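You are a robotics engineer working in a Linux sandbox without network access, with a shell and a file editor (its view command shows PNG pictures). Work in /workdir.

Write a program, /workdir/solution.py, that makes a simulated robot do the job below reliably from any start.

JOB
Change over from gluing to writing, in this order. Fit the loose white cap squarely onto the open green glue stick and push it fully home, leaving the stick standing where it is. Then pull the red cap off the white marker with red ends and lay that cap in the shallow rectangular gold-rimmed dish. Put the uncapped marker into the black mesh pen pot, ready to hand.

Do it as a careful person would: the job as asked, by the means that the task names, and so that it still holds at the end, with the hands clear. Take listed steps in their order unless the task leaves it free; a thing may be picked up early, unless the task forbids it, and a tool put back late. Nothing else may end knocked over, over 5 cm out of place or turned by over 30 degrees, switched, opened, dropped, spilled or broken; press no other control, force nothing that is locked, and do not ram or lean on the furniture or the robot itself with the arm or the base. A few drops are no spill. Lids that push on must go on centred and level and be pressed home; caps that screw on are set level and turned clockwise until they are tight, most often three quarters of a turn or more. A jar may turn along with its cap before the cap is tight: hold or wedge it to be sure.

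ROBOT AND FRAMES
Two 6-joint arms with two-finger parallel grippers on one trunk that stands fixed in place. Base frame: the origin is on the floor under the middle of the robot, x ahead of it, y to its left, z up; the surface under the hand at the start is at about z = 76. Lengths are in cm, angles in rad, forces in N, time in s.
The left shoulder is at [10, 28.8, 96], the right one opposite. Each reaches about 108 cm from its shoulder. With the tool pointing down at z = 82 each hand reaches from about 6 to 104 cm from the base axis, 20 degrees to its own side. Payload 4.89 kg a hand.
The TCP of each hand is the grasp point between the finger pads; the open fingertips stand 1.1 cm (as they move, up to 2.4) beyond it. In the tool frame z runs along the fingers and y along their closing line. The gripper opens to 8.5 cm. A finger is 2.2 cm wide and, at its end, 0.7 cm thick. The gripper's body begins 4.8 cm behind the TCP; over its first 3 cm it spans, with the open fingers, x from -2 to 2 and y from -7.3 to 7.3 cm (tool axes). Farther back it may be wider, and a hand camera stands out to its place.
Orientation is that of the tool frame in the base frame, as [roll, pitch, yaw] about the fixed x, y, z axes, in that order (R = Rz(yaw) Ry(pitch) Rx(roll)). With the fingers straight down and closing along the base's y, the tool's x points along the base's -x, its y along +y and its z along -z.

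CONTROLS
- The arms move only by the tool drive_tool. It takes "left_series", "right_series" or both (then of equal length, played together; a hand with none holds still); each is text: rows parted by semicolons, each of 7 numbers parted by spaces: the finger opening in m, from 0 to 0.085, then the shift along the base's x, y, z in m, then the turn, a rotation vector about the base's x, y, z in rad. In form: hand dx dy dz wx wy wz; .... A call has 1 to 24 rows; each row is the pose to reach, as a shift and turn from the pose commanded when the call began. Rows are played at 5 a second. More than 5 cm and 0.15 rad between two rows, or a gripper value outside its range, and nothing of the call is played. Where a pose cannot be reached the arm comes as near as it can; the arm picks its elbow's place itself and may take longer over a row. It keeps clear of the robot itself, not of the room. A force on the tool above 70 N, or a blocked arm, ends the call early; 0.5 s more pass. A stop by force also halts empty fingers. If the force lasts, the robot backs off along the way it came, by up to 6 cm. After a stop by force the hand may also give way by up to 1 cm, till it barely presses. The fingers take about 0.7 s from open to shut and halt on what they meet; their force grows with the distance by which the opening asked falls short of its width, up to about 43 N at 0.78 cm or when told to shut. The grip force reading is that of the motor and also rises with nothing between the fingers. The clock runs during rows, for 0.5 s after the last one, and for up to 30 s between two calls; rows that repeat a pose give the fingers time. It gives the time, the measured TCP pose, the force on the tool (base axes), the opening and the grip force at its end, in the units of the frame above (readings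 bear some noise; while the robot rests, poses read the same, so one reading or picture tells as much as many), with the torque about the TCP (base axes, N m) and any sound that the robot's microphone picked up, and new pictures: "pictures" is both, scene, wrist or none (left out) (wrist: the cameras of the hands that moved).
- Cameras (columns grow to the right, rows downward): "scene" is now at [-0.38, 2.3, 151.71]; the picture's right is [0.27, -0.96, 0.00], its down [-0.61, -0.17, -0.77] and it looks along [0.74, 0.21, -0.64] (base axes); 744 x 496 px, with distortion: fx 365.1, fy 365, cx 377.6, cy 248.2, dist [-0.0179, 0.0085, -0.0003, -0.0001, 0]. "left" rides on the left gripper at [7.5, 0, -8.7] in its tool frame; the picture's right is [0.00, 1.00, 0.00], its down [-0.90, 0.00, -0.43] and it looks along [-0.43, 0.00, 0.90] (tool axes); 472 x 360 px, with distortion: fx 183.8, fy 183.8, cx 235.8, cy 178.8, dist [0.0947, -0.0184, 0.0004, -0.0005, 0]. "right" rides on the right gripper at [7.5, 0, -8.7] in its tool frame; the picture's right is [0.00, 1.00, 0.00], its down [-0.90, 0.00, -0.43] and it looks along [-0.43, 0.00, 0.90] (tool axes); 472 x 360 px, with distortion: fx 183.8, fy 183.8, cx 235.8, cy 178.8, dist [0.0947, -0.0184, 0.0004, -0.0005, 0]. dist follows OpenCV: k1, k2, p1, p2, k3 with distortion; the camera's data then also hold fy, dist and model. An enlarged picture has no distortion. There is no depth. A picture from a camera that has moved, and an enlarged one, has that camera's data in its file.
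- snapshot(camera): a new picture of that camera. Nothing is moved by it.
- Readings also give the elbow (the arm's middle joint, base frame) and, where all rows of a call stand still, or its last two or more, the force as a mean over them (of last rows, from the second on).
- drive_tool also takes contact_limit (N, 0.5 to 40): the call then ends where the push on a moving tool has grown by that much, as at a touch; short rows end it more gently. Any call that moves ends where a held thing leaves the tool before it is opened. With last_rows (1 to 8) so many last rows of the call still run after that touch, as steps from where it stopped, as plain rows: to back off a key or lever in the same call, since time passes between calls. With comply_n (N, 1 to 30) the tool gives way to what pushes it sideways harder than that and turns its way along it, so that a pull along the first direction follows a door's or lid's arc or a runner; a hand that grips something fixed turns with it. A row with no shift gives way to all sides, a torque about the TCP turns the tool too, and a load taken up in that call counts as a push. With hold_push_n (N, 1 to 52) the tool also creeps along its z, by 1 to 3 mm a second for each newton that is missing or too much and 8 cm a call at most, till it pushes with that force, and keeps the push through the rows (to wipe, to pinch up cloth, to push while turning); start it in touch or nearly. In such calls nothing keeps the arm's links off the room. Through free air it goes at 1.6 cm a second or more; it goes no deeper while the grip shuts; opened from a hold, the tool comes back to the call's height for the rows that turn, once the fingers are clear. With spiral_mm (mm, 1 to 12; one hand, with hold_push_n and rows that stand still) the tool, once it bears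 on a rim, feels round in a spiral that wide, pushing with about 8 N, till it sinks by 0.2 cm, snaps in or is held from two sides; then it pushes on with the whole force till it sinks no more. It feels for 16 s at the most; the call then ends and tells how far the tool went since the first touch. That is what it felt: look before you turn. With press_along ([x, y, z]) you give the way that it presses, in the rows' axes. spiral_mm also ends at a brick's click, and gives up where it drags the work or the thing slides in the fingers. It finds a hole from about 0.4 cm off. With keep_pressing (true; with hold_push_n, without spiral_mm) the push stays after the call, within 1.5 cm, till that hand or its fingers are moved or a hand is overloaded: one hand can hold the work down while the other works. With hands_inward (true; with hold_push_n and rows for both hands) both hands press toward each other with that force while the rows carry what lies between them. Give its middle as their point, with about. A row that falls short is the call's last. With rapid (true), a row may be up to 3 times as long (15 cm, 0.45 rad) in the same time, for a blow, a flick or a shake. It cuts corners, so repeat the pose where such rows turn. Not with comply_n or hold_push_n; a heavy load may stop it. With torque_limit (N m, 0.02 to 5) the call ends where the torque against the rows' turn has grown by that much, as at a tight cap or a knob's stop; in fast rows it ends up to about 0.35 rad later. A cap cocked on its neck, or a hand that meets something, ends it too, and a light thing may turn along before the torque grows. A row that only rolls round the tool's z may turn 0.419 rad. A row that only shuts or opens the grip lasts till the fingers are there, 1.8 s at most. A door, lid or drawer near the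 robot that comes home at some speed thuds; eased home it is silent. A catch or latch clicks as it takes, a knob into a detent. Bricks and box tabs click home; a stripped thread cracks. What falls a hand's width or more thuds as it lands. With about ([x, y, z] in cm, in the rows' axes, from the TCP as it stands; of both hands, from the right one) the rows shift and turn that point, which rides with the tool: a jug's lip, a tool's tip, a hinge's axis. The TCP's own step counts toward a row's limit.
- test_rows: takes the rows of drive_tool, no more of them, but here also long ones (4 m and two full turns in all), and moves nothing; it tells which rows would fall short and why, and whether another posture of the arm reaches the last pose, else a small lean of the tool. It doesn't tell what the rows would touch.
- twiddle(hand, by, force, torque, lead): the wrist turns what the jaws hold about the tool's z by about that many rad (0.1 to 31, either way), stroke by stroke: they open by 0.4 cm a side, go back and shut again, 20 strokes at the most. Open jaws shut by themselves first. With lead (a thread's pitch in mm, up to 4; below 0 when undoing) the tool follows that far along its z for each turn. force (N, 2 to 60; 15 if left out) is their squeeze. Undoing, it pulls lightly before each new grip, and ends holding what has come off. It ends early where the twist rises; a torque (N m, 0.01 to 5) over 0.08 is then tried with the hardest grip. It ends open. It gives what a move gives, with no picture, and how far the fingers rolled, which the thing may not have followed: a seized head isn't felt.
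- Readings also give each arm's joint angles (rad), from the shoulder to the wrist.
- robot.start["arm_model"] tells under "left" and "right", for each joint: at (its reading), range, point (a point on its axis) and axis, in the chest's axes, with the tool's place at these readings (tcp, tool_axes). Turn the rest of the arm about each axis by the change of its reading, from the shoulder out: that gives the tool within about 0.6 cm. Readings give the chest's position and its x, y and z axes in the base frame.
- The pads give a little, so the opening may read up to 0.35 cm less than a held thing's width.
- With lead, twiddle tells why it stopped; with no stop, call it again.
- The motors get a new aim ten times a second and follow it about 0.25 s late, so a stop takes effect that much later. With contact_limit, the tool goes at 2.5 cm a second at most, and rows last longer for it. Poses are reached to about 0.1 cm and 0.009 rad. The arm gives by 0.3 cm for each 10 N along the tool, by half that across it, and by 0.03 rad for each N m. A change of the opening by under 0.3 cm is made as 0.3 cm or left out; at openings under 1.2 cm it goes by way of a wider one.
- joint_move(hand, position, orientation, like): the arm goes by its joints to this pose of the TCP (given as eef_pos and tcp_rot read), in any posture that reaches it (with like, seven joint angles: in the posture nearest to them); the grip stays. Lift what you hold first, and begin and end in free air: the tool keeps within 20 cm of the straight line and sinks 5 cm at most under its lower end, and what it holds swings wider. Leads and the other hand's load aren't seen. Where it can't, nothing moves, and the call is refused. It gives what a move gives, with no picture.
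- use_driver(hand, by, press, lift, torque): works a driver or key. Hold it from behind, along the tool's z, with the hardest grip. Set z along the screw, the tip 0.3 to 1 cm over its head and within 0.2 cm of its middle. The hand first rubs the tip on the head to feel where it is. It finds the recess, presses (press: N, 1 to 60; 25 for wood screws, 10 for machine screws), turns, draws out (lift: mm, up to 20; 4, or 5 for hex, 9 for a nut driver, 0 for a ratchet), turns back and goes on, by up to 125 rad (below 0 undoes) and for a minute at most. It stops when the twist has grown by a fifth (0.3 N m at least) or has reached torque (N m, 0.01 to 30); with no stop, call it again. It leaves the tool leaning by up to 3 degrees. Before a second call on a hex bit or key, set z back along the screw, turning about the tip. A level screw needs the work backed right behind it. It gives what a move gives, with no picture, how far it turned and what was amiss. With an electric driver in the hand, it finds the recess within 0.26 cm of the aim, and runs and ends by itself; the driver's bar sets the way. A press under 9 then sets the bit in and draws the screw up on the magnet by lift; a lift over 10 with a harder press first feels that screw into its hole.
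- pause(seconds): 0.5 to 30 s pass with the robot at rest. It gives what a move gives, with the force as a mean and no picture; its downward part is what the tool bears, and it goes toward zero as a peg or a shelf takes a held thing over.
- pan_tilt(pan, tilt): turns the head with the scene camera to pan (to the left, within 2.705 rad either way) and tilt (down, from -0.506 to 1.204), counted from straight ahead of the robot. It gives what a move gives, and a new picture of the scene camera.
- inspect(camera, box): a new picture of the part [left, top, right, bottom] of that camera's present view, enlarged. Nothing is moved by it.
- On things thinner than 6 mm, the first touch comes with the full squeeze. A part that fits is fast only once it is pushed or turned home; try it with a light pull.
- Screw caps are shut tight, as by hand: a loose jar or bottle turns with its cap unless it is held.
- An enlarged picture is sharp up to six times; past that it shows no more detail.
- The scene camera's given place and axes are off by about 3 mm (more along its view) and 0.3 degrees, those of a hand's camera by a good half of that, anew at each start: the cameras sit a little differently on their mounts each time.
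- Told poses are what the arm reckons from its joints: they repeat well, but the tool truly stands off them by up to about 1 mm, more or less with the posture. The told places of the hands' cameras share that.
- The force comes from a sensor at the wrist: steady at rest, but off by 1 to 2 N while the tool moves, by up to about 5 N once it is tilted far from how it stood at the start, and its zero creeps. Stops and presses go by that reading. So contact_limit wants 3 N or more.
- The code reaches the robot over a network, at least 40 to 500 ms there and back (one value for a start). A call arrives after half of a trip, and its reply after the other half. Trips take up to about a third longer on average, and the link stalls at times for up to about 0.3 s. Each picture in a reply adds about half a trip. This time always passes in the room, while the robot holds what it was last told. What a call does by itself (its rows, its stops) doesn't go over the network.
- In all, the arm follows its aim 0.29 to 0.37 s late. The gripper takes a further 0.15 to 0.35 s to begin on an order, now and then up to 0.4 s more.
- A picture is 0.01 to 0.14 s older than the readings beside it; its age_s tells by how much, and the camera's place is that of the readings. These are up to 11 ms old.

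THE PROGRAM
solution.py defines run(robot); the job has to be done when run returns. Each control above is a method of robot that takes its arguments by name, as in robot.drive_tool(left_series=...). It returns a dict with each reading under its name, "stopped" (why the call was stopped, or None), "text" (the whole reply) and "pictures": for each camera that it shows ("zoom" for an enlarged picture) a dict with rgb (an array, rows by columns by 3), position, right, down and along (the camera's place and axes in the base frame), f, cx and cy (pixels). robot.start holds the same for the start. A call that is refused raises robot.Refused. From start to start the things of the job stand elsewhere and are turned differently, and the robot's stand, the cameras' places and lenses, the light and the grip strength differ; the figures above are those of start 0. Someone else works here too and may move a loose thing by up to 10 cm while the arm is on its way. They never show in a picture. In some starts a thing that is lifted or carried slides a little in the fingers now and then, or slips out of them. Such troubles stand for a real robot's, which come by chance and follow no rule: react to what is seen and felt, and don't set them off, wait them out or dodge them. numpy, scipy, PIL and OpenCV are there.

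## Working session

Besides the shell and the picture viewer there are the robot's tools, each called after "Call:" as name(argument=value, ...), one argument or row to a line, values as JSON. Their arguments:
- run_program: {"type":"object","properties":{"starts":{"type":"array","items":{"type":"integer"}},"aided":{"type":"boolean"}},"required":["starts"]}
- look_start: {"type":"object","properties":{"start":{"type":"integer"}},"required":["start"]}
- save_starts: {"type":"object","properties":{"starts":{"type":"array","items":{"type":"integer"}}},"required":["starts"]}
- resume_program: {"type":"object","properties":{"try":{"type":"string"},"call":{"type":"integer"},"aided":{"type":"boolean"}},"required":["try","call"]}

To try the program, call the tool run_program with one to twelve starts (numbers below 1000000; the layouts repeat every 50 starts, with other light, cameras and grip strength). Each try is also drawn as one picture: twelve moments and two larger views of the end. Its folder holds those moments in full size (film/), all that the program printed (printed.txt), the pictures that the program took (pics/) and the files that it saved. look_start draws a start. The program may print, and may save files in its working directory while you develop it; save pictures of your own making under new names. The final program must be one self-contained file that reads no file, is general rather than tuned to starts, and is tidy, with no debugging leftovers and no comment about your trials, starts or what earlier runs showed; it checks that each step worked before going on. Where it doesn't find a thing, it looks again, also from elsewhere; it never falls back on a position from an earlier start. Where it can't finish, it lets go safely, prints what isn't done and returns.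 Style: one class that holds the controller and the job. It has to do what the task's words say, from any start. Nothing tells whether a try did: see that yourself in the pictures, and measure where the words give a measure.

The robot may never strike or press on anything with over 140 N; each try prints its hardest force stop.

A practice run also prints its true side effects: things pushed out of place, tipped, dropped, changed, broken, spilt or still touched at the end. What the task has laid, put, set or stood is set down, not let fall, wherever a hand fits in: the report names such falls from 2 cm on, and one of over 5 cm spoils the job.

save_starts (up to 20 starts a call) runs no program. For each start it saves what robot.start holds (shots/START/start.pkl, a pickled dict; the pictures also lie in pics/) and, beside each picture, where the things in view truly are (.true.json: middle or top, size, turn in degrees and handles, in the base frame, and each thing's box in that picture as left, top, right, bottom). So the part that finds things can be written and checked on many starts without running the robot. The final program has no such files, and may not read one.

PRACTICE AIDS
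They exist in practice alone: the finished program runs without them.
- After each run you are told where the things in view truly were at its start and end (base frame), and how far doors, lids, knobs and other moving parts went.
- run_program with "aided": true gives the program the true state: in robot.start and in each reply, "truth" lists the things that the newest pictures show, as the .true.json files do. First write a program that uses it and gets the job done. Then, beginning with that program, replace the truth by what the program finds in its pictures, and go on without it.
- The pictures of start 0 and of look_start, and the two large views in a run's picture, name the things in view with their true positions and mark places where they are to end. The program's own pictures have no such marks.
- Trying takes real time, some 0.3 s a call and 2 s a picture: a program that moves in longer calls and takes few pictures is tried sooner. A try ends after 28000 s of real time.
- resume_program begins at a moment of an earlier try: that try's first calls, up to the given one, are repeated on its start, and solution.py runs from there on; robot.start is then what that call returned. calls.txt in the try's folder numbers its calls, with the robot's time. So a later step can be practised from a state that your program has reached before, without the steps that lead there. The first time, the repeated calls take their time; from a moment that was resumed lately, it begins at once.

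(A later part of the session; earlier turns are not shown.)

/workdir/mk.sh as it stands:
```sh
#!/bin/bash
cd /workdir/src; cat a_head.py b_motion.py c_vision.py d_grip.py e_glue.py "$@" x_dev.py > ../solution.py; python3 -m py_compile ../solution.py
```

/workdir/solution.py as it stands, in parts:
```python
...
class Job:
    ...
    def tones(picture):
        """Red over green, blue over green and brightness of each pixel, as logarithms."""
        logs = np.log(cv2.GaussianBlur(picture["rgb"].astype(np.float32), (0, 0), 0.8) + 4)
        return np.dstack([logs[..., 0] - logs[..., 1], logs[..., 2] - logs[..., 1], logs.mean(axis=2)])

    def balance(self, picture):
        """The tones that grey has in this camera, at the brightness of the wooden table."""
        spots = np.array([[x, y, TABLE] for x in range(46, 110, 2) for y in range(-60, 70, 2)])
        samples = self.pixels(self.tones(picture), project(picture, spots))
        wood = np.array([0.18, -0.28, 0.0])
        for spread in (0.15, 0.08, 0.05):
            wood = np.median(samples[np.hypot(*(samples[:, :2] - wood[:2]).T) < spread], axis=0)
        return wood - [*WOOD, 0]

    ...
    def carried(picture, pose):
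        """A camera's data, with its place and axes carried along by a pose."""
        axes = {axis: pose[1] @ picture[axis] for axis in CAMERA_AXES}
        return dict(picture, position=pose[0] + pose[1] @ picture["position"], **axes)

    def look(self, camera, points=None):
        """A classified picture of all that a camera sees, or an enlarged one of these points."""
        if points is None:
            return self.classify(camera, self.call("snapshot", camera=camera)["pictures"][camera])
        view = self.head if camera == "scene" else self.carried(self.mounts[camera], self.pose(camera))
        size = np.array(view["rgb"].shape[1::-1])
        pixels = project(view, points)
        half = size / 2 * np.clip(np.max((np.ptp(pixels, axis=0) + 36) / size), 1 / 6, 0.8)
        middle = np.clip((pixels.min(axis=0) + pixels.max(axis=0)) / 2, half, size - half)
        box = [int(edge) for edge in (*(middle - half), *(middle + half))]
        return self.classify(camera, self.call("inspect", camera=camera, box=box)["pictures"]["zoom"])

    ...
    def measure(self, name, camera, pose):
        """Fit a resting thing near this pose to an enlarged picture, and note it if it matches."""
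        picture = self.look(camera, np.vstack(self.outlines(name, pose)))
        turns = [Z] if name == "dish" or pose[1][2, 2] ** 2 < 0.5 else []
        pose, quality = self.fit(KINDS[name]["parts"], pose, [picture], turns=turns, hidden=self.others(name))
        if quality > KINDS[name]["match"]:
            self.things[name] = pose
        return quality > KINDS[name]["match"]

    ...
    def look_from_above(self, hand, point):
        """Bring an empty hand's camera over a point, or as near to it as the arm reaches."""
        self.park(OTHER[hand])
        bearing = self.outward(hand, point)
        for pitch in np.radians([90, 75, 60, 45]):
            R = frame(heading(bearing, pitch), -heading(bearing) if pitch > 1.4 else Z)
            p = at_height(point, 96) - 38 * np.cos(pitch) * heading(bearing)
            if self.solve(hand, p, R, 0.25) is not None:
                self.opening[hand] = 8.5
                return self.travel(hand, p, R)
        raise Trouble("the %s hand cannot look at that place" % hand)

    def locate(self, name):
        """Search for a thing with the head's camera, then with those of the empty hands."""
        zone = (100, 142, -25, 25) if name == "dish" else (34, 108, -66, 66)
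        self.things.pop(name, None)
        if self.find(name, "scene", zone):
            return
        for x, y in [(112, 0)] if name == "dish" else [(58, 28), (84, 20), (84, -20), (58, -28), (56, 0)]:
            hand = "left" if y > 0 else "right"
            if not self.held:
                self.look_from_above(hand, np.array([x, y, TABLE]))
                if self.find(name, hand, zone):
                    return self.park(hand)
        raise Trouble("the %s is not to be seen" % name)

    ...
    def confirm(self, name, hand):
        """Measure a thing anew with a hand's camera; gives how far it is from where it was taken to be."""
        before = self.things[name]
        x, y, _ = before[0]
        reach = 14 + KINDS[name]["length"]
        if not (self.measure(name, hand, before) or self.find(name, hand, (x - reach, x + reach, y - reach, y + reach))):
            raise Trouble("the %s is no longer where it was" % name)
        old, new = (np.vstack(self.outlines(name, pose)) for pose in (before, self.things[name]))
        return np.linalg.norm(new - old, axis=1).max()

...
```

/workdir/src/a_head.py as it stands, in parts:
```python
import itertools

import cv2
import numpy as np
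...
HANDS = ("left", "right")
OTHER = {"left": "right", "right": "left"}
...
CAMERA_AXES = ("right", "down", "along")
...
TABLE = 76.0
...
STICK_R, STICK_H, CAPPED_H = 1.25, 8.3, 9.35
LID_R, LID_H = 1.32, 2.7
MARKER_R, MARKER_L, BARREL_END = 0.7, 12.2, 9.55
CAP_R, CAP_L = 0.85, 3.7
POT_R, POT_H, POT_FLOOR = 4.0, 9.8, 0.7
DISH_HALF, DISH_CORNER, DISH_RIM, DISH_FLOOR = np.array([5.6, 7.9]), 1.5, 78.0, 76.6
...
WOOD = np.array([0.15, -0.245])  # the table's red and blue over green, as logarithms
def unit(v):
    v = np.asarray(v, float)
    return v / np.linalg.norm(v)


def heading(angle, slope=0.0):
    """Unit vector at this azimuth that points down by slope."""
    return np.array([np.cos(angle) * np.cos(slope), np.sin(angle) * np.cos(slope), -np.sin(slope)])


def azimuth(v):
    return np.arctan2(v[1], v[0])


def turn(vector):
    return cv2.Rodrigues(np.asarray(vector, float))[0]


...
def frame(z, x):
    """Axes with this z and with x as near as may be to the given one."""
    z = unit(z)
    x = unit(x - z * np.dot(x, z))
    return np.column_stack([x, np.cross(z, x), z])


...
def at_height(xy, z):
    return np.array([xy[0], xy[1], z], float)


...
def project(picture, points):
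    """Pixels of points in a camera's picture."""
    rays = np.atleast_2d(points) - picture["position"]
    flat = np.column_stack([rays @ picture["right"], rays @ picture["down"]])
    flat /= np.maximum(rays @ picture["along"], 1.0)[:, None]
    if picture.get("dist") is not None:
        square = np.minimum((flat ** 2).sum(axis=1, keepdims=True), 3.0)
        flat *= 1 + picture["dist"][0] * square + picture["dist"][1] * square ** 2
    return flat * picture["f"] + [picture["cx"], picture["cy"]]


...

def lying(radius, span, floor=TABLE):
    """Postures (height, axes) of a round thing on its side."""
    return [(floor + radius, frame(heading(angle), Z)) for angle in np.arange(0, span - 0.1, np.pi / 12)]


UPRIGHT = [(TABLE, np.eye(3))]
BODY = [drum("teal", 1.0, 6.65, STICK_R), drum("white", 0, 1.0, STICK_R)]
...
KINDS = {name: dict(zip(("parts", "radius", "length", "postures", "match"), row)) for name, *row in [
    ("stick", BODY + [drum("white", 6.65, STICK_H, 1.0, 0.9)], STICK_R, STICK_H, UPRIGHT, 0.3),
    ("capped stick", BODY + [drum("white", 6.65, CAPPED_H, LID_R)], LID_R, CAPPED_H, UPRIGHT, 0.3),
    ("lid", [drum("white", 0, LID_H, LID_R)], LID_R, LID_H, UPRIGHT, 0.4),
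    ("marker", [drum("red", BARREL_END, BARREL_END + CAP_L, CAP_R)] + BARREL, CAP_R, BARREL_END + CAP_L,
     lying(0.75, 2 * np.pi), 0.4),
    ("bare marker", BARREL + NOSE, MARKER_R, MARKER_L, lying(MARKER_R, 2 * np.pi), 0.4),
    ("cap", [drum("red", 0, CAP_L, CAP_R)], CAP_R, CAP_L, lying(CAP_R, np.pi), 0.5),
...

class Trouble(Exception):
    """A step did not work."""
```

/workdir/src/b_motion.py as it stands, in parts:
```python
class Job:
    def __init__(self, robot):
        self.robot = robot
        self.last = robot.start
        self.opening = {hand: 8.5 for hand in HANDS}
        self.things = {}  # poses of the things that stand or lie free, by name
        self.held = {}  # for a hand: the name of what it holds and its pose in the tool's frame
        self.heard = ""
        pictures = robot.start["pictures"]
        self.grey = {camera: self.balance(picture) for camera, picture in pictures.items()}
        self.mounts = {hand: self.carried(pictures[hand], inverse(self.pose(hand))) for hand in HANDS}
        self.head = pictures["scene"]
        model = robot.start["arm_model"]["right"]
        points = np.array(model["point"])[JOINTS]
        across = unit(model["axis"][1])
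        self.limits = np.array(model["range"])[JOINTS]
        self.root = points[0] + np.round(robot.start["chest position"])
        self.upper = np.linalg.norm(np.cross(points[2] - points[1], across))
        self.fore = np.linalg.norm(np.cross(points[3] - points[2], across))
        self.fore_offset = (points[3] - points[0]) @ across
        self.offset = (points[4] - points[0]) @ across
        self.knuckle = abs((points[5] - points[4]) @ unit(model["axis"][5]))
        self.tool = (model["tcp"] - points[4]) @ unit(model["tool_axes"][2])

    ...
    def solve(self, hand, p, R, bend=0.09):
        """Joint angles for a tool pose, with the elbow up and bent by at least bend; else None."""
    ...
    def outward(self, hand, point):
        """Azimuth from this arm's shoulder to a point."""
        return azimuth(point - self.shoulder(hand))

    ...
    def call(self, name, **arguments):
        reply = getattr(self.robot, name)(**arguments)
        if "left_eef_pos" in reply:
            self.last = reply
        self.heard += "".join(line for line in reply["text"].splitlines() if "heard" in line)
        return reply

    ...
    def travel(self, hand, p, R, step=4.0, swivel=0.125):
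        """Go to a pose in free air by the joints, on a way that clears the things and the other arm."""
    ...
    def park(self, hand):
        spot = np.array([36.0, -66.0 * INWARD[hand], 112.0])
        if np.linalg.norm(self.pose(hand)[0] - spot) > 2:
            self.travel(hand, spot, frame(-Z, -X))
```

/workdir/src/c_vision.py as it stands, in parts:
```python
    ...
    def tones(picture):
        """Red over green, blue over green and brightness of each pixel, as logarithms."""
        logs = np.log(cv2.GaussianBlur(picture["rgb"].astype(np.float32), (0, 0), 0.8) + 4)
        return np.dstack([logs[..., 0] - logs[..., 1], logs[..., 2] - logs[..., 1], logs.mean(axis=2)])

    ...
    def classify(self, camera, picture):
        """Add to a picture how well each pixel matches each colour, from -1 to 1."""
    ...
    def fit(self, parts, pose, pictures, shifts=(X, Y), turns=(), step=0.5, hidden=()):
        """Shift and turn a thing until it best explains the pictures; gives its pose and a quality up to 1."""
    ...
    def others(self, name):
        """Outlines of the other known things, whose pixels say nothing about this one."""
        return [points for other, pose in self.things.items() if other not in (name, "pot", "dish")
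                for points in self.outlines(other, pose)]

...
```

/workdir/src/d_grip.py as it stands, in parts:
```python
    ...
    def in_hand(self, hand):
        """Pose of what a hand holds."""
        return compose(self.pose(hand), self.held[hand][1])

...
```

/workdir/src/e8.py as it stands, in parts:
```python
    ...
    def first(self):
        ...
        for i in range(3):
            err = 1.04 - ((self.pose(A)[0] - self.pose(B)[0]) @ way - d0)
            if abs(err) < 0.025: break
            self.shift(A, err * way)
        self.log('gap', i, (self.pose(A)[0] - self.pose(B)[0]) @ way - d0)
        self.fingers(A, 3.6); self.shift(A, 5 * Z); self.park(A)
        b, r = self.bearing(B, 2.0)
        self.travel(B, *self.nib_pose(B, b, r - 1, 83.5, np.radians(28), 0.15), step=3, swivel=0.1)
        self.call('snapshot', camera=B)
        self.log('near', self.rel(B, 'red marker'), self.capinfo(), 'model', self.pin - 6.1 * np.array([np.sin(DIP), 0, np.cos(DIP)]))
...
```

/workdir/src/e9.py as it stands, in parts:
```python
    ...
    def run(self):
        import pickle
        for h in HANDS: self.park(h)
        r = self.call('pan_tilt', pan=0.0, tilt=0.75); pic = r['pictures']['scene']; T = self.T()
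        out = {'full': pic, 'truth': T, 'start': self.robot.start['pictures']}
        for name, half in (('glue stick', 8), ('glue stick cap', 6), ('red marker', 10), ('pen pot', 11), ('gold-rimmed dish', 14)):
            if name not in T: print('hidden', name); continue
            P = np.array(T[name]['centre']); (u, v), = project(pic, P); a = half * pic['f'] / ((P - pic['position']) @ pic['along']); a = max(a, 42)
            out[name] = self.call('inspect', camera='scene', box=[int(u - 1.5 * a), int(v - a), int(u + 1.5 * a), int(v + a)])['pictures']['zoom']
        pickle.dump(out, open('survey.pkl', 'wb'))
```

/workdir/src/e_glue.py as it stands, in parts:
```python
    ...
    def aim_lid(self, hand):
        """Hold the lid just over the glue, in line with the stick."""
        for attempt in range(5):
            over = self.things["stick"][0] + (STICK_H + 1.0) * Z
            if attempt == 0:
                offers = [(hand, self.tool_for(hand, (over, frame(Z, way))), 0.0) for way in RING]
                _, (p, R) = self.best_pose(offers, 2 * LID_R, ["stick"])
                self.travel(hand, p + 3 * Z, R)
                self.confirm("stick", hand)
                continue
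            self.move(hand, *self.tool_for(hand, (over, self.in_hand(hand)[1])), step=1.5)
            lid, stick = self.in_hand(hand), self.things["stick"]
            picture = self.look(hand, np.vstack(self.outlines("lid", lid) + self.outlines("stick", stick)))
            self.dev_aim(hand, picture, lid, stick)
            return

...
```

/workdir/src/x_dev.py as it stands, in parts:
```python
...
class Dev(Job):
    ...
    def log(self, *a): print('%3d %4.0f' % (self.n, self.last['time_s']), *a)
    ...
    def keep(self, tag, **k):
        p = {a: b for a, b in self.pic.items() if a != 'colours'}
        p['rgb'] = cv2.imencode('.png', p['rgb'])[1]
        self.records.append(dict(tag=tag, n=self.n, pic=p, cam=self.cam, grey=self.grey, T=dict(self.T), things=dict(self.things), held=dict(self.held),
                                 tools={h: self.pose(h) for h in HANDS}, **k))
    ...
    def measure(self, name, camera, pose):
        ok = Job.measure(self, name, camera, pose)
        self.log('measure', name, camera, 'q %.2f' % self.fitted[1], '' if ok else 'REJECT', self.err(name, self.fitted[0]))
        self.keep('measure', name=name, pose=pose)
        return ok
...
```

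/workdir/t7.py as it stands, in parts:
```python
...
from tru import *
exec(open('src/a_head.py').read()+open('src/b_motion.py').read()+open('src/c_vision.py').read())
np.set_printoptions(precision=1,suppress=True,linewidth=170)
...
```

Call:
run_program(
  starts=[0,9],
  aided=true,
)

```text
start 0: the program ran to its end; ended at 42 s after 28 calls; force stops 0; side effects: glue stick/cap is still touched; picture: runs/023_start0/film.png
truly, at the start (base frame, cm): glue stick middle [52.3, 33.2, 80.1], turned -137.0 degrees; red marker middle [60.1, 9.1, 76.8], turned 0.0 degrees; gold-rimmed dish middle [115.8, 0.7, 77.1], turned -90.0 degrees; pen pot middle [73.7, -23.0, 80.9], turned 25.0 degrees; glue stick cap middle [62.0, 27.0, 77.3], turned -90.0 degrees
truly, at the end (base frame, cm): glue stick middle [52.3, 33.2, 80.1], turned -137.0 degrees; red marker middle [60.1, 9.1, 76.8], turned 0.0 degrees; gold-rimmed dish middle [115.8, 0.7, 77.1], turned -90.0 degrees; pen pot middle [73.7, -23.0, 80.9], turned 25.0 degrees; glue stick cap middle [52.2, 33.2, 86.7], turned -90.0 degrees; red marker cap middle [60.2, 14.4, 76.8], turned 0.0 degrees; big sheet of black cardstock middle [90.2, 30.2, 76.6], its own corners [[84.8, 47.1, 76.4], [72.6, 32.7, 76.3], [95.6, 13.4, 77.7], [107.8, 27.7, 76.5]], 100% lying open; orange wheel-print strip middle [90.6, 38.6, 76.5], its own corners [[82.5, 44.6, 76.4], [97.3, 30.8, 76.5], [98.8, 32.5, 76.5], [84.0, 46.3, 76.4]], 100% lying open
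truly, parts that move: swing-out ruler turns from 0 (shut) to 90 (open) degrees: 0 at the start, 0 to 0 on the way, 0 at the end; trimmer rail turns from 0 (shut) to 100 (open) degrees: -0 at the start, -0 to -0 on the way, -0 at the end
  5    9 measure stick scene q 0.66  [-0.07 -0.53  0.05] tilt 0
  7    9 measure marker scene q 0.84  [-0.01 -0.58 -0.05] tilt 89
  9    9 measure pot scene q 0.62  [ 0.02 -0.42  0.  ] tilt 0
 11    9 measure lid scene q 0.32 REJECT notruth
 12    9 measure lid scene q 0.37 REJECT notruth
 13    9 measure lid scene q 0.12 REJECT notruth
 14    9 measure lid scene q 0.27 REJECT notruth
 17   18 measure lid left q 0.73  [ 0.42 -0.28  0.05] tilt 0
 20   28 measure lid left q 0.69  [ 0.21 -0.45  0.05] tilt 0
 23   36 take left lid w 2.61 F 43.1 [ 0.29 -0.36 -0.05] tilt 1
 26   40 measure stick left q 0.50  [ 0.19 -0.39  0.05] tilt 0
 28   42 aim lid [ 0.29 -0.4  -0.02] tilt 0 stick [ 0.19 -0.39  0.05] tilt 0
cpu 3

start 9: the program crashed; ended at 17 s after 13 calls; force stops 0; side effects: none; picture: runs/023_start9/film.png
truly, at the start (base frame, cm): glue stick middle [71.9, 29.7, 80.1], turned 17.0 degrees; red marker middle [65.1, 14.1, 76.8], turned 0.0 degrees; gold-rimmed dish middle [120.8, 5.7, 77.1], turned -90.0 degrees; pen pot middle [71.1, -42.7, 80.9], turned 115.0 degrees; glue stick cap middle [67.0, 32.0, 77.3], turned -90.0 degrees; red marker cap middle [65.2, 19.4, 76.8], turned 0.0 degrees
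truly, at the end (base frame, cm): glue stick middle [71.9, 29.7, 80.1], turned 17.0 degrees; red marker middle [65.1, 14.1, 76.8], turned 0.0 degrees; gold-rimmed dish middle [120.8, 5.7, 77.1], turned -90.0 degrees; pen pot middle [71.1, -42.7, 80.9], turned 115.0 degrees
  5    9 measure stick scene q 0.69  [ 0.12 -0.5   0.05] tilt 0
  7    9 measure marker scene q 0.84  [ 0.13 -0.61 -0.05] tilt 89
  9    9 measure pot scene q 0.77  [ 0.25 -0.43  0.  ] tilt 0
 11    9 measure lid scene q 0.24 REJECT notruth
 12    9 measure lid scene q 0.35 REJECT notruth
 13    9 measure lid scene q 0.46  notruth
cpu 2
Traceback (most recent call last):
  File "solution.py", line 717, in run
    try: j.run()
         ~~~~~^^
  File "solution.py", line 674, in run
    self.cap_glue()
    ~~~~~~~~~~~~~^^
  File "solution.py", line 670, in cap_glue
    hand = self.pick("lid", self.lid_grips, 5.0)
  File "solution.py", line 622, in pick
    hand, (p, R) = self.best_pose(offers(), opening, [name])
                   ~~~~~~~~~~~~~~^^^^^^^^^^^^^^^^^^^^^^^^^^^
  File "solution.py", line 587, in best_pose
    raise Trouble("there is no room for a hand")
<run_path>.Trouble: there is no room for a hand
```

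```bash
cd /workdir; cat > ov.py <<'EOF'
import sys,pickle,cv2,numpy as np
def load():
    g={}; exec(''.join(open('src/'+f).read() for f in ('a_head.py','b_motion.py','c_vision.py')),g); return g
G=load(); globals().update({k:v for k,v in G.items() if not k.startswith('__')})
NAMES = {'stick': 'glue stick', 'capped stick': 'glue stick', 'lid': 'glue stick cap', 'marker': 'red marker', 'bare marker': 'red marker','cap': 'red marker cap', 'pot': 'pen pot', 'dish': 'gold-rimmed dish'}
MID = {'stick': 4.15, 'capped stick': 4.15, 'lid': 1.35, 'marker': 6.1, 'bare marker': 6.1, 'cap': 1.85, 'pot': 4.9, 'dish': -0.9}
np.set_printoptions(precision=2,suppress=True,linewidth=170)
def recs(run):
    out=pickle.load(open(f'runs/{run}/rec.pkl','rb'))
    for r in out: r['run']=run
    return out
def job(r):
    j=Job.__new__(Job); j.grey=r['grey']; j.things=dict(r['things']); j.held=r['held']
    pic=dict(r['pic'],rgb=cv2.imdecode(r['pic']['rgb'],1)); return j,j.classify(r['cam'],pic)
def draw(pic,items,colour=None):
    im=pic['rgb'][...,::-1].copy()
    if colour:
        c=np.clip(pic['colours'][colour]*127+128,0,255).astype(np.uint8); im=np.hstack([im,np.dstack([c]*3)])
    for parts,pose,col in items:
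        for part in parts:
            h=cv2.convexHull(np.round(16*project(pic,part[1]@pose[1].T+pose[0])).astype(np.int32)); cv2.polylines(im,[h],True,col,1,cv2.LINE_AA,4)
    return im
def sheet(ims,cols,w,name='v/m.png'):
    h=max(int(im.shape[0]*w/im.shape[1]) for im in ims); out=[]
    for im in ims:
        im=cv2.resize(im,(w,int(im.shape[0]*w/im.shape[1])),interpolation=cv2.INTER_AREA); t=np.zeros((h,w,3),np.uint8); t[:im.shape[0]]=im; out.append(t)
    while len(out)%cols: out.append(out[0]*0)
    cv2.imwrite(name,np.vstack([np.hstack(out[i:i+cols]) for i in range(0,len(out),cols)]))
def label(im,s): cv2.putText(im,s,(5,22),0,0.7,(0,255,255),2); return im
if __name__=='__main__':
    ims=[]
    for a in sys.argv[3:]:
        run,ns=a.split(':')
        for r in recs(run):
            if str(r['n']) in ns.split(','):
                j,pic=job(r)
                if r['tag']=='measure':
                    n=r['name']; P=KINDS[n]['parts']; pose,q=j.fit(P,r['pose'],[pic],turns=[Z] if n in('dish','marker','bare marker','cap') else [],hidden=j.others(n))
                    ims.append(label(draw(pic,[(P,pose,(0,255,0))],P[0][0]),'%s %d %s %.2f'%(run,r['n'],n,q)))
                elif r['tag']=='aim': ims.append(draw(pic,[(KINDS[k]['parts'],r[k],(0,255,0)) for k in ('lid','stick')],'white'))
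                else: ims.append(label(draw(pic,[],'red'),'%s %d'%(run,r['n'])))
    sheet(ims,int(sys.argv[1]),int(sys.argv[2]))
EOF
python3 ov.py 2 700 023_start0:5,11,12,20,26,28 023_start9:11,13
```

```text
(no output)
```

View /workdir/v/m.png

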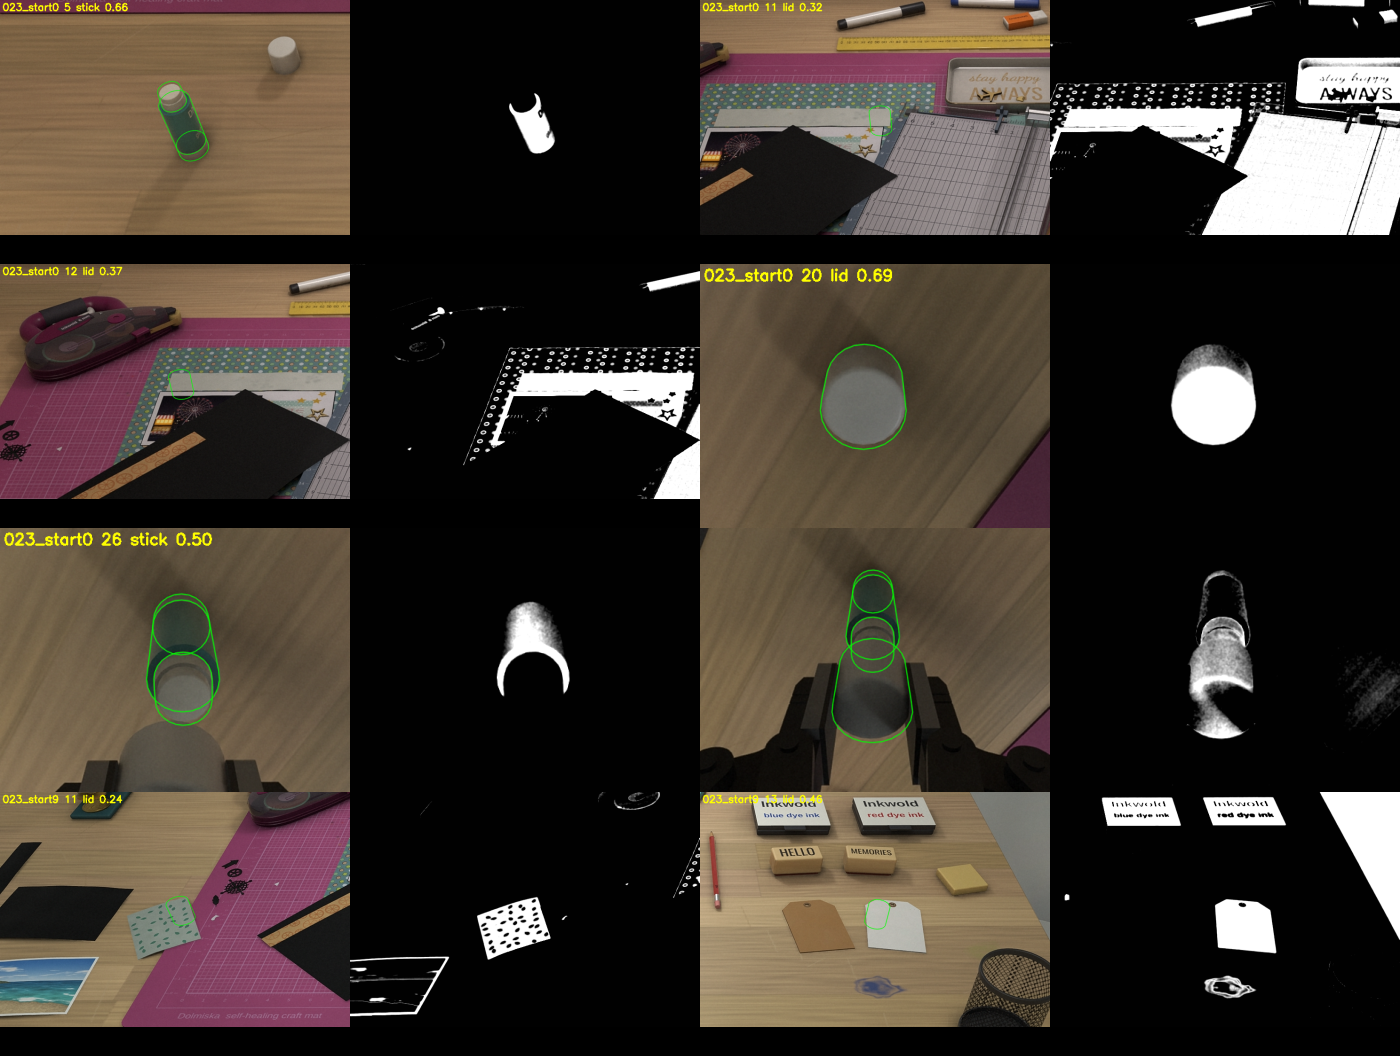

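```bash
cd /workdir; cat > t8.py <<'EOF'
from ov import *
ims=[]
for run,n in (('023_start0',5),('023_start0',20),('023_start0',26),('023_start0',28),('023_start9',5)):
    r=[r for r in recs(run) if r['n']==n][0]; j,pic=job(r)
    t=j.tones(pic)-r['grey'][r['cam']]
    pale=1-(t[...,:2]@WOOD)/(WOOD@WOOD)
    cm=lambda a,lo,hi: cv2.applyColorMap(np.clip((a-lo)/(hi-lo)*255,0,255).astype(np.uint8),cv2.COLORMAP_TURBO)
    g=(255*(pic['rgb'][...,::-1]/255.)**0.7).astype(np.uint8)
    if r['cam']=='scene': sl=np.s_[40:380,280:700]
    else: h,w=g.shape[:2]; sl=np.s_[:, :]
    ims+=[g[sl],cm(pale,-0.25,1.25)[sl],cm(t[...,2],-2,0.5)[sl]]; print(g.shape, pic['f'], r['grey'])
sheet(ims,3,400)
EOF
python3 t8.py
```

```text
(500, 744, 3) 2171.6 {'scene': array([ 0.07, -0.08,  4.69]), 'right': array([ 0.04, -0.05,  4.82]), 'left': array([ 0.01, -0.03,  4.91])}
(357, 472, 3) 891.6 {'scene': array([ 0.07, -0.08,  4.69]), 'right': array([ 0.04, -0.05,  4.82]), 'left': array([ 0.01, -0.03,  4.91])}
(357, 472, 3) 742.9 {'scene': array([ 0.07, -0.08,  4.69]), 'right': array([ 0.04, -0.05,  4.82]), 'left': array([ 0.01, -0.03,  4.91])}
(357, 472, 3) 466.5 {'scene': array([ 0.07, -0.08,  4.69]), 'right': array([ 0.04, -0.05,  4.82]), 'left': array([ 0.01, -0.03,  4.91])}
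(500, 744, 3) 1965.6 {'scene': array([-0.  , -0.04,  4.79]), 'right': array([ 0.03, -0.01,  4.79]), 'left': array([ 0.08, -0.09,  4.83])}
```

View /workdir/v/m.png

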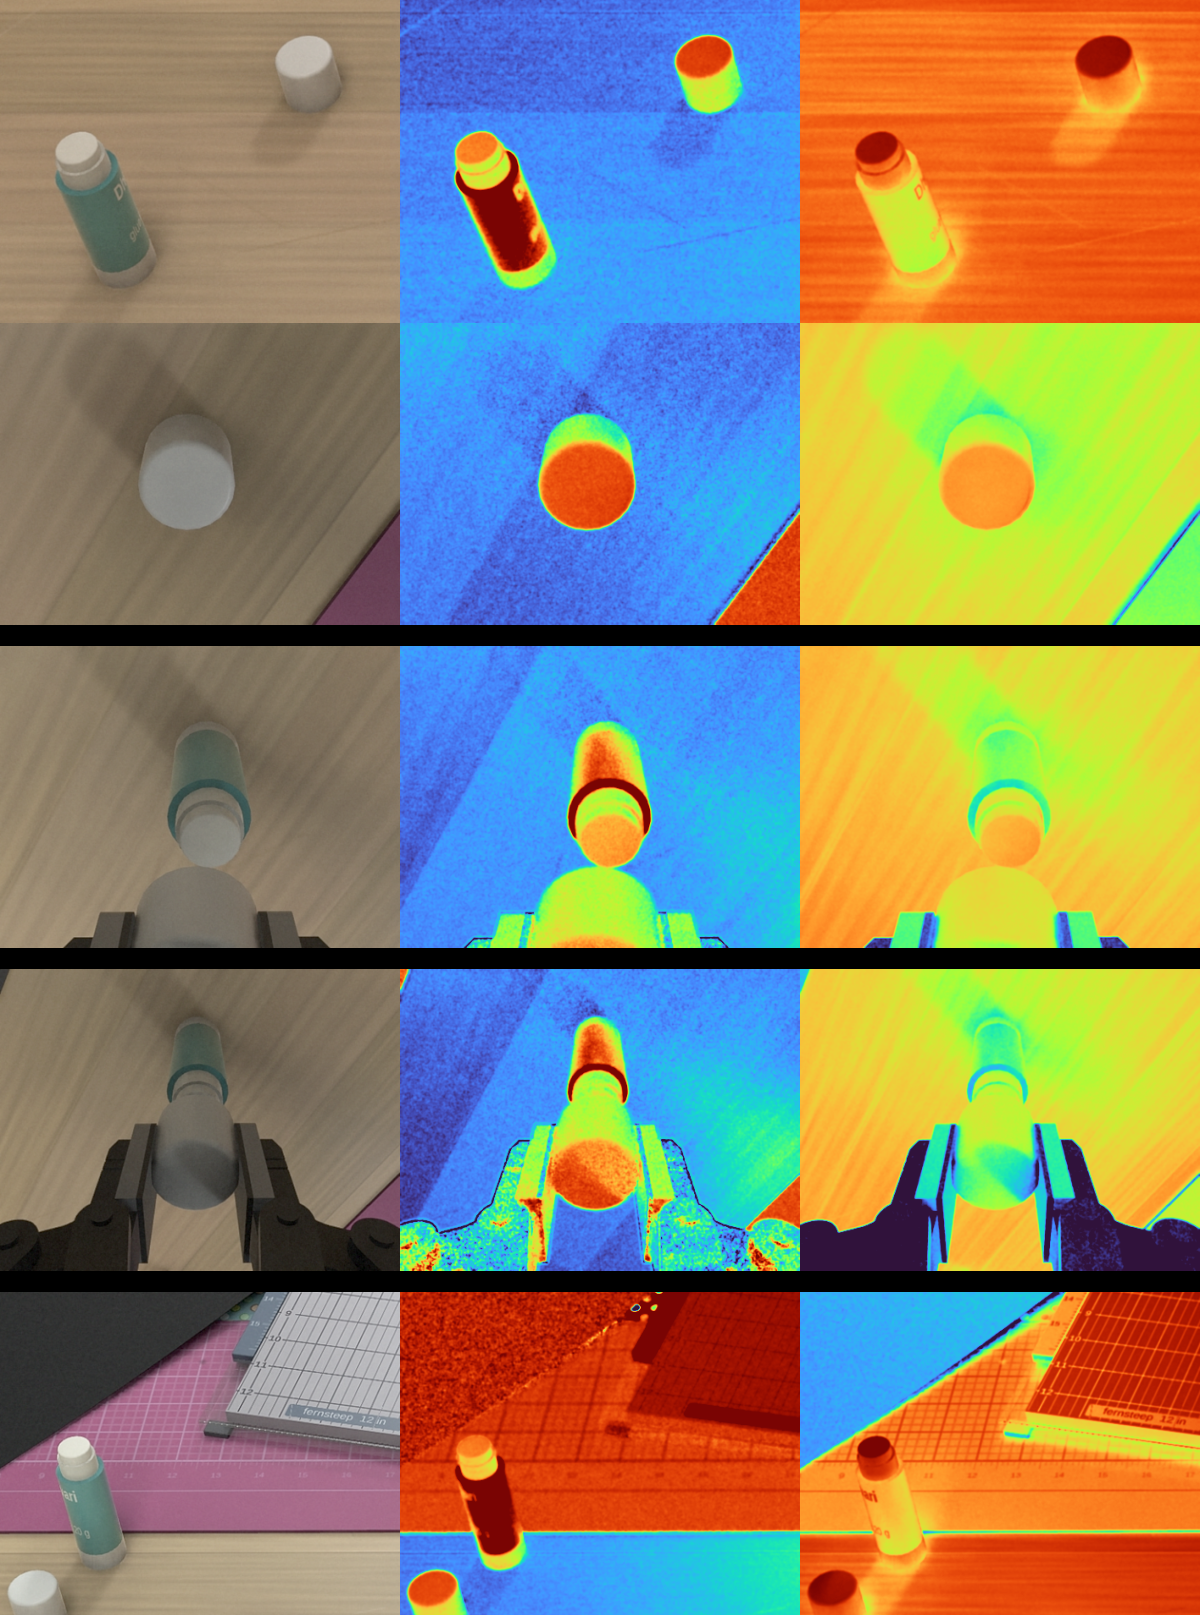

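```bash
cd /workdir; python3 - <<'EOF'
s=open('src/a_head.py').read()
s=s.replace("import itertools\n","import itertools\nfrom collections import namedtuple\n")
a=s.index('RING = '); b=s.index('def lying(')
s=s[:a]+'''def circle(count):
    return np.array([heading(angle) for angle in np.linspace(0.01, 2 * np.pi + 0.01, count, endpoint=False)])


RING = circle(24)
Part = namedtuple("Part", "colour outline margin heights radii")
Kind = namedtuple("Kind", "parts radius length postures least_match")


def drum(colour, start, end, radius, end_radius=None, margin=0.4):
    """A round part along a thing's z, with points on its outline and on a margin around it."""
    end_radius = end_radius or radius
    outline, wider = (np.vstack([(radius + m) * RING + (start - m) * Z, (end_radius + m) * RING + (end + m) * Z])
                      for m in (0, margin))
    return Part(colour, outline, wider, (start, end), (radius, end_radius))


def tray(colour):
    """The dish's opening as such a part."""
    corners = np.sign(RING) * [*(DISH_HALF - DISH_CORNER), 0]
    return Part(colour, corners + (DISH_CORNER - 0.2) * RING, corners + (DISH_CORNER + 1.0) * RING, (), ())


'''+s[b:]
a=s.index('BODY = '); b=s.index('class Trouble')
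s=s[:a]+'''BODY = [drum("teal", 1.0, 6.65, STICK_R), drum("pale", 0, 1.0, STICK_R)]
TOP = [drum("pale", 6.65, 7.6, 1.0), drum("pale", 7.6, STICK_H, 0.9)]
BARREL = [drum("pale", 1.3, BARREL_END, MARKER_R), drum("red", 0, 1.3, MARKER_R)]
NOSE = [drum("red", BARREL_END, 10.7, 0.53), drum("red", 10.7, MARKER_L, 0.5, 0.08)]
KINDS = {
    "stick": Kind(BODY + TOP, STICK_R, STICK_H, UPRIGHT, 0.3),
    "capped stick": Kind(BODY + [drum("pale", 6.65, CAPPED_H, LID_R)], LID_R, CAPPED_H, UPRIGHT, 0.3),
    "lid": Kind([drum("pale", 0, LID_H, LID_R, margin=0.7)], LID_R, LID_H, UPRIGHT, 0.4),
    "marker": Kind([drum("red", BARREL_END, BARREL_END + CAP_L, CAP_R)] + BARREL, CAP_R, BARREL_END + CAP_L,
                   lying(0.75, 2 * np.pi), 0.4),
    "bare marker": Kind(BARREL + NOSE, MARKER_R, MARKER_L, lying(MARKER_R, 2 * np.pi), 0.4),
    "cap": Kind([drum("red", 0, CAP_L, CAP_R)], CAP_R, CAP_L, lying(CAP_R, np.pi), 0.5),
    "pot": Kind([drum("dark", 0, POT_H, POT_R, margin=0.7)], POT_R, POT_H, UPRIGHT, 0.4),
    "dish": Kind([tray("grey")], 0.0, 0.0, [(DISH_RIM, np.eye(3))], 0.4),
}


'''+s[b:]
open('src/a_head.py','w').write(s)
import re
for f in ('b_motion','d_grip'):
    s=open(f'src/{f}.py').read(); s=re.sub(r'KINDS\[name\]\["(\w+)"\]',r'KINDS[name].\1',s); open(f'src/{f}.py','w').write(s)
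EOF
cat > src/c_vision.py <<'EOF'
    # ---- seeing ----

    @staticmethod
    def tones(picture):
        """Red over green, blue over green and brightness of each pixel, as logarithms."""
        logs = np.log(cv2.GaussianBlur(picture["rgb"].astype(np.float32), (0, 0), 0.7) + 4)
        return np.dstack([logs[..., 0] - logs[..., 1], logs[..., 2] - logs[..., 1], logs.mean(axis=2)])

    @staticmethod
    def pixels(image, places):
        """An image's values at these places; zero outside of it."""
        return cv2.remap(image, np.float32(places)[:, None], None, cv2.INTER_LINEAR)[:, 0]

    def balance(self, picture):
        """The tones that grey has in this camera, at the brightness of the wooden table."""
        spots = np.array([[x, y, TABLE] for x in range(46, 110, 2) for y in range(-60, 70, 2)])
        samples = self.pixels(self.tones(picture), project(picture, spots))
        wood = np.array([0.18, -0.28, 0.0])
        for spread in (0.15, 0.08, 0.05):
            wood = np.median(samples[np.hypot(*(samples[:, :2] - wood[:2]).T) < spread], axis=0)
        return wood - [*WOOD, 0]

    def classify(self, camera, picture):
        """Add to a picture its tones and how well each pixel matches each colour, from -1 to 1."""
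        tones = self.tones(picture) - self.grey[camera].astype(np.float32)
        red, blue, light = np.moveaxis(tones, 2, 0)
        wood = np.hypot(red - WOOD[0], blue - WOOD[1]) < 0.07
        if wood.mean() > 0.15:
            light = light - np.percentile(light[wood], 60)
        tint = np.hypot(red, blue)
        scores = {"red": (red - 1.5 * np.abs(blue) - 0.3) / 0.15,
                  "teal": np.minimum(-red - 0.03 - np.maximum(blue + 0.12, 0) * 0.7, 0.12 - blue) / 0.08,
                  "pale": np.minimum((0.165 - np.hypot(red - 0.015, blue + 0.025)) / 0.04, (light + 0.9) / 0.15),
                  "grey": np.minimum((0.22 - tint) / 0.08, (light + 1.3) / 0.2),
                  "dark": np.minimum((-0.2 - light) / 0.12, (0.4 - tint) / 0.08)}
        return dict(picture, tones=tones, colours={name: np.clip(score, -1, 1) for name, score in scores.items()})

    @staticmethod
    def carried(picture, pose):
        """A camera's data, with its place and axes carried along by a pose."""
        axes = {axis: pose[1] @ picture[axis] for axis in CAMERA_AXES}
        return dict(picture, position=pose[0] + pose[1] @ picture["position"], **axes)

    def look(self, camera, points=None):
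        """A classified picture of all that a camera sees, or an enlarged one of these points."""
        if points is None:
            return self.classify(camera, self.call("snapshot", camera=camera)["pictures"][camera])
        view = self.head if camera == "scene" else self.carried(self.mounts[camera], self.pose(camera))
        size = np.array(view["rgb"].shape[1::-1])
        pixels = project(view, points)
        half = size / 2 * np.clip(np.max((np.ptp(pixels, axis=0) + 24) / size), 1 / 6, 0.8)
        middle = np.clip((pixels.min(axis=0) + pixels.max(axis=0)) / 2, half, size - half)
        box = [int(edge) for edge in (*(middle - half), *(middle + half))]
        return self.classify(camera, self.call("inspect", camera=camera, box=box)["pictures"]["zoom"])

    @staticmethod
    def outline(name, pose):
        return np.vstack([part.outline for part in KINDS[name].parts]) @ pose[1].T + pose[0]

    @staticmethod
    def paint(image, pixels, value):
        cv2.fillConvexPoly(image, cv2.convexHull(np.round(16 * pixels).astype(np.int32)), value, cv2.LINE_8, 4)

    def match(self, name, pose, picture, hidden=()):
        """How well a thing's colours at a pose explain a picture: the score and the most that it could be."""
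        p, R = pose
        eye = (picture["position"] - p) @ R
        parts = sorted(KINDS[name].parts, key=lambda part: -np.linalg.norm(part.outline.mean(axis=0) - eye))
        margins = [project(picture, part.margin @ R.T + p) for part in parts]
        outlines = [project(picture, part.outline @ R.T + p) for part in parts]
        low = np.maximum(np.vstack(margins).min(axis=0).astype(int), 0)
        high = np.minimum(np.vstack(margins).max(axis=0).astype(int) + 2, picture["rgb"].shape[1::-1])
        if np.any(high <= low):
            return 0.0, 1.0
        labels = np.zeros((high - low)[::-1], np.uint8)
        for label, pixels in enumerate(margins + outlines + [project(picture, points) for points in hidden], 1):
            self.paint(labels, pixels - low, label)
        score, most = 0.0, 1 + 0.15 * cv2.contourArea(cv2.convexHull(np.float32(np.vstack(outlines))))
        for label, part in enumerate(parts, 1):
            colour = picture["colours"][part.colour][low[1]:high[1], low[0]:high[0]]
            inside = colour[labels == label + len(parts)]
            score += inside.sum() - 1.5 * np.maximum(colour[labels == label], 0).sum()
            most += np.abs(inside).sum()
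        return 1.15 * score, most

    def edges(self, name, pose, picture, hidden):
        """Points, in its own frame, on those edges of a thing that show; and the edges' normals in the picture."""
        p, R = pose
        eye, parts, ring = (picture["position"] - p) @ R, KINDS[name].parts, circle(48)
        points, tangents = [], []
        for part in parts:
            points += [radius * ring + height * Z for height, radius in zip(part.heights, part.radii)]
            tangents += [np.cross(Z, ring)] * 2
            for side in np.array([1, -1]) * np.arccos(min(1.0, part.radii[0] / np.hypot(*eye[:2]))):
                start, end = np.outer(part.radii, heading(azimuth(eye) + side)) + np.outer(part.heights, Z)
                points.append(np.linspace(start, end, 2 + int(np.ptp(part.heights) / 0.25)))
                tangents.append(np.tile(unit(end - start), (len(points[-1]), 1)))
        points, tangents = np.vstack(points), np.vstack(tangents)
        rays = (eye - points) / np.linalg.norm(eye - points, axis=1, keepdims=True)
        x, y, z = np.moveaxis(points[:, None] + np.geomspace(0.05, 14, 40)[:, None] * rays[:, None], 2, 0)
        covered = sum(np.hypot(x, y) < np.interp(z, part.heights, part.radii, 0, 0) - 0.01 for part in parts)
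        free = np.ones(picture["rgb"].shape[:2], np.float32)
        for other in hidden:
            self.paint(free, project(picture, other), 0)
        pixels = project(picture, points @ R.T + p)
        shown = ~covered.any(axis=1) & (self.pixels(cv2.erode(free, np.ones((7, 7))), pixels) > 0.5)
        along = project(picture, (points + 0.05 * tangents) @ R.T + p) - pixels
        normals = along[:, ::-1] * [1, -1] / (np.linalg.norm(along, axis=1, keepdims=True) + 1e-9)
        return points[shown], normals[shown]

    def edge_scorer(self, name, pose, picture, hidden, blur):
        """A function that tells how sharp a picture is, from 0 to 1, along a thing's edges at a pose near this."""
        points, normals = self.edges(name, pose, picture, hidden)
        if len(points) < 10:
            return lambda _: 0.0
        sigma = max(1.0, blur * picture["f"] / np.linalg.norm(pose[0] - picture["position"]))
        smooth = cv2.GaussianBlur(picture["tones"] * np.float32([1, 1, 0.3]), (0, 0), sigma)
        slopes = [2.5 * sigma * slope for slope in np.gradient(smooth, axis=(1, 0))]

        def score(trial):
            pixels = project(picture, points @ trial[1].T + trial[0])
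            across = sum(self.pixels(slope, pixels) * normals[:, [k]] for k, slope in enumerate(slopes))
            step = np.linalg.norm(across, axis=1)
            return np.mean(step / (step + 0.07))
        return score

    @staticmethod
    def climb(score, name, pose, shifts, turns, step, finest):
        """Shift a thing along and turn it about the given axes, to the pose with the best score."""
        half = max(KINDS[name].length, 2.0) / 2 if name != "dish" else DISH_HALF[1]
        middle = KINDS[name].length / 2 * Z
        moves = np.array([[*v, 0, 0, 0] for v in shifts] + [[0, 0, 0, *v / half] for v in turns])

        def moved(amounts):
            move = amounts @ moves
            R = turn(move[3:]) @ pose[1]
            return pose[0] + move[:3] + (pose[1] - R) @ middle, R

        axes = np.eye(len(moves))
        single = [sign * axis for axis in axes for sign in (1, -1)]
        double = [a * s + b * t for a, b in itertools.combinations(axes, 2) for s in (0.7, -0.7) for t in (0.7, -0.7)]
        best, value = np.zeros(len(moves)), score(pose)
        for _ in range(120):
            for ways in (single, double):
                trials = [(score(moved(best + step * way)), best + step * way) for way in ways]
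                result, amounts = max(trials, key=lambda trial: trial[0], default=(value, best))
                if result > value:
                    best, value = amounts, result
                    break
            else:
                step /= 2
                if step < finest:
                    break
        return moved(best)

    def fit(self, name, pose, pictures, shifts=(X, Y), turns=(), hidden=(), step=0.5):
        """Fit a thing to pictures by its colours, then by its edges; gives its pose and how well it matches."""
        def colours(trial):
            return np.sum([self.match(name, trial, picture, hidden) for picture in pictures], axis=0)

        pose = self.climb(lambda trial: colours(trial)[0], name, pose, shifts, turns, step, 0.03)
        sharpness = 1.0
        for blur in () if name in ("pot", "dish") else (0.1, 0.035):
            scorers = [self.edge_scorer(name, pose, picture, hidden, blur) for picture in pictures]
            pose = self.climb(lambda trial: sum(f(trial) for f in scorers), name, pose, shifts, turns, blur, 0.004)
            sharpness = np.mean([f(pose) for f in scorers])
        self.sharpness = sharpness
        return pose, np.divide(*colours(pose))

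    def candidates(self, name, picture, zone, hidden, count=4):
        """A thing's likeliest poses in a zone (x from, x to, y from, y to)."""
        part = KINDS[name].parts[0]
        key, pitch = part.outline.mean(axis=0), max(0.8, np.ptp(part.outline[:, 0]) / 6)
        grid = np.array(list(itertools.product(np.arange(*zone[:2], pitch), np.arange(*zone[2:], pitch), [0])))
        found = []
        for height, R in KINDS[name].postures:
            spots = grid + (height + (R @ key)[2]) * Z
            for spot in spots[self.pixels(picture["colours"][part.colour], project(picture, spots)) > 0]:
                found.append((np.divide(*self.match(name, (spot - R @ key, R), picture, hidden)), len(found), spot, R))
        kept = []
        for _, _, spot, R in sorted(found, reverse=True):
            if len(kept) < count and all(np.linalg.norm(spot - other) > 4 * pitch for other, _ in kept):
                kept.append((spot, R))
        return [(spot - R @ key, R) for spot, R in kept]

    def others(self, name):
        """Outlines of the other solid things, whose pixels say nothing about this one."""
        known = {**self.things, **{self.held[hand][0]: self.in_hand(hand) for hand in self.held}}
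        return [self.outline(other, pose) for other, pose in known.items() if other not in (name, "pot", "dish")]

    def measure(self, name, camera, pose):
        """Fit a resting thing near this pose to an enlarged picture, and note it if it matches."""
        picture = self.look(camera, self.outline(name, pose))
        turns = [Z] if name == "dish" or abs(pose[1][2, 2]) < 0.5 else []
        pose, quality = self.fit(name, pose, [picture], turns=turns, hidden=self.others(name))
        if quality > KINDS[name].least_match:
            self.things[name] = pose
        return quality > KINDS[name].least_match

    def find(self, name, camera, zone):
        poses = self.candidates(name, self.look(camera), zone, self.others(name))
        return any(self.measure(name, camera, pose) for pose in poses)

    def look_from_above(self, hand, point):
        """Bring an empty hand's camera over a point, or as near to it as the arm reaches."""
        self.park(OTHER[hand])
        bearing = self.outward(hand, point)
        for pitch in np.radians([90, 75, 60, 45]):
            R = frame(heading(bearing, pitch), -heading(bearing) if pitch > 1.4 else Z)
            p = at_height(point, 96) - 38 * np.cos(pitch) * heading(bearing)
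            if self.solve(hand, p, R, 0.25) is not None:
                self.opening[hand] = 8.5
                return self.travel(hand, p, R)
        raise Trouble("the %s hand cannot look at that place" % hand)

    def locate(self, name):
        """Search for a thing with the head's camera, then with those of the empty hands."""
        zone = (100, 142, -25, 25) if name == "dish" else (34, 108, -66, 66)
        self.things.pop(name, None)
        if self.find(name, "scene", zone):
            return
        for x, y in [(112, 0)] if name == "dish" else [(58, 28), (84, 20), (84, -20), (58, -28), (56, 0)]:
            hand = "left" if y > 0 else "right"
            if not self.held:
                self.look_from_above(hand, np.array([x, y, TABLE]))
                if self.find(name, hand, zone):
                    return self.park(hand)
        raise Trouble("the %s is not to be seen" % name)

    def survey(self, *names):
        for hand in HANDS:
            self.park(hand)
        self.head = self.call("pan_tilt", pan=0.0, tilt=0.75)["pictures"]["scene"]
        self.things.clear()
        for name in names:
            self.locate(name)

    def confirm(self, name, hand):
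        """Measure a thing anew with a hand's camera; gives how far it is from where it was taken to be."""
        before = self.things[name]
        zone = np.add.outer(before[0][:2], np.array([-1, 1]) * (14 + KINDS[name].length)).ravel()
        if not (self.measure(name, hand, before) or self.find(name, hand, zone)):
            raise Trouble("the %s is no longer where it was" % name)
        return np.linalg.norm(self.outline(name, self.things[name]) - self.outline(name, before), axis=1).max()

EOF
sed -i 's/np.vstack(self.outlines("lid", lid) + self.outlines("stick", stick))/np.vstack([self.outline("lid", lid), self.outline("stick", stick)])/' src/e_glue.py
python3 - <<'EOF'
s=open('/workdir/ov.py').read()
s=s.replace("('a_head.py','b_motion.py','c_vision.py')","('a_head.py','b_motion.py','c_vision.py','d_grip.py')")
s=s.replace("j.held=r['held']","j.held=r['held']; j.pose=lambda h: r['tools'][h]")
a=s.index('def draw('); b=s.index('def sheet')
s=s[:a]+'''def draw(j,pic,items,colour=None,hidden=()):
    im=(255*(pic['rgb'][...,::-1]/255.)**0.7).astype(np.uint8).copy()
    for name,pose in items:
        if name in('dish','pot'):
            h=cv2.convexHull(np.round(16*project(pic,j.outline(name,pose))).astype(np.int32)); cv2.polylines(im,[h],True,(0,255,0),1,cv2.LINE_AA,4)
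        else:
            for u in project(pic,j.edges(name,pose,pic,hidden)[0]@pose[1].T+pose[0]): cv2.circle(im,tuple(int(v) for v in np.round(16*u)),14,(0,0,255) if 'mark' not in name and name!='cap' else (0,255,0),-1,cv2.LINE_AA,4)
    if colour:
        c=np.clip(pic['colours'][colour]*127+128,0,255).astype(np.uint8); im=np.hstack([im,np.dstack([c]*3)])
    return im
def err(r,name,pose):
    t=r['T'].get(NAMES[name]); return None if t is None else pose[0]+MID[name]*pose[1][:,2]-t['centre']
'''+s[b:]
a=s.index("if __name__")
s=s[:a]+'''if __name__=='__main__':
    ims=[]; mask=sys.argv[1][-1]=='m'
    for a in sys.argv[3:]:
        run,ns=a.split(':')
        for r in recs(run):
            if str(r['n']) in ns.split(','):
                j,pic=job(r)
                if r['tag']=='measure':
                    n=r['name']; pose,q=j.fit(n,r['pose'],[pic],turns=[Z] if n=='dish' or abs(r['pose'][1][2,2])<0.5 else [],hidden=j.others(n))
                    ims.append(label(draw(j,pic,[(n,pose)],KINDS[n].parts[0].colour if mask else None,j.others(n)),'%s %d %s %.2f %.2f'%(run[:3]+run[9:],r['n'],n,q,j.sharpness))); print(run,r['n'],n,err(r,n,pose))
                else: ims.append(label(draw(j,pic,r.get('items',[])),'%s %d'%(run,r['n'])))
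    sheet(ims,int(sys.argv[1].strip('m')),int(sys.argv[2]))
'''
open('/workdir/ov.py','w').write(s)
s=open('/workdir/src/x_dev.py').read()
s=s.replace("if a != 'colours'","if a not in ('colours', 'tones')").replace("'q %.2f' % self.fitted[1]","'q %.2f s %.2f' % (self.fitted[1], self.sharpness)")
open('/workdir/src/x_dev.py','w').write(s)
EOF
time python3 ov.py 3 472 023_start0:5,7,11,20,26 023_start9:13
```

```text
023_start0 5 stick [-0.11 -0.55  0.05]
023_start0 7 marker [-0.05 -0.56 -0.05]
023_start0 11 lid None
023_start0 20 lid [ 0.17 -0.38  0.05]
023_start0 26 stick [ 0.2  -0.4   0.05]
023_start9 13 lid None
real	0m0.999s
user	0m0.975s
sys	0m0.137s
```

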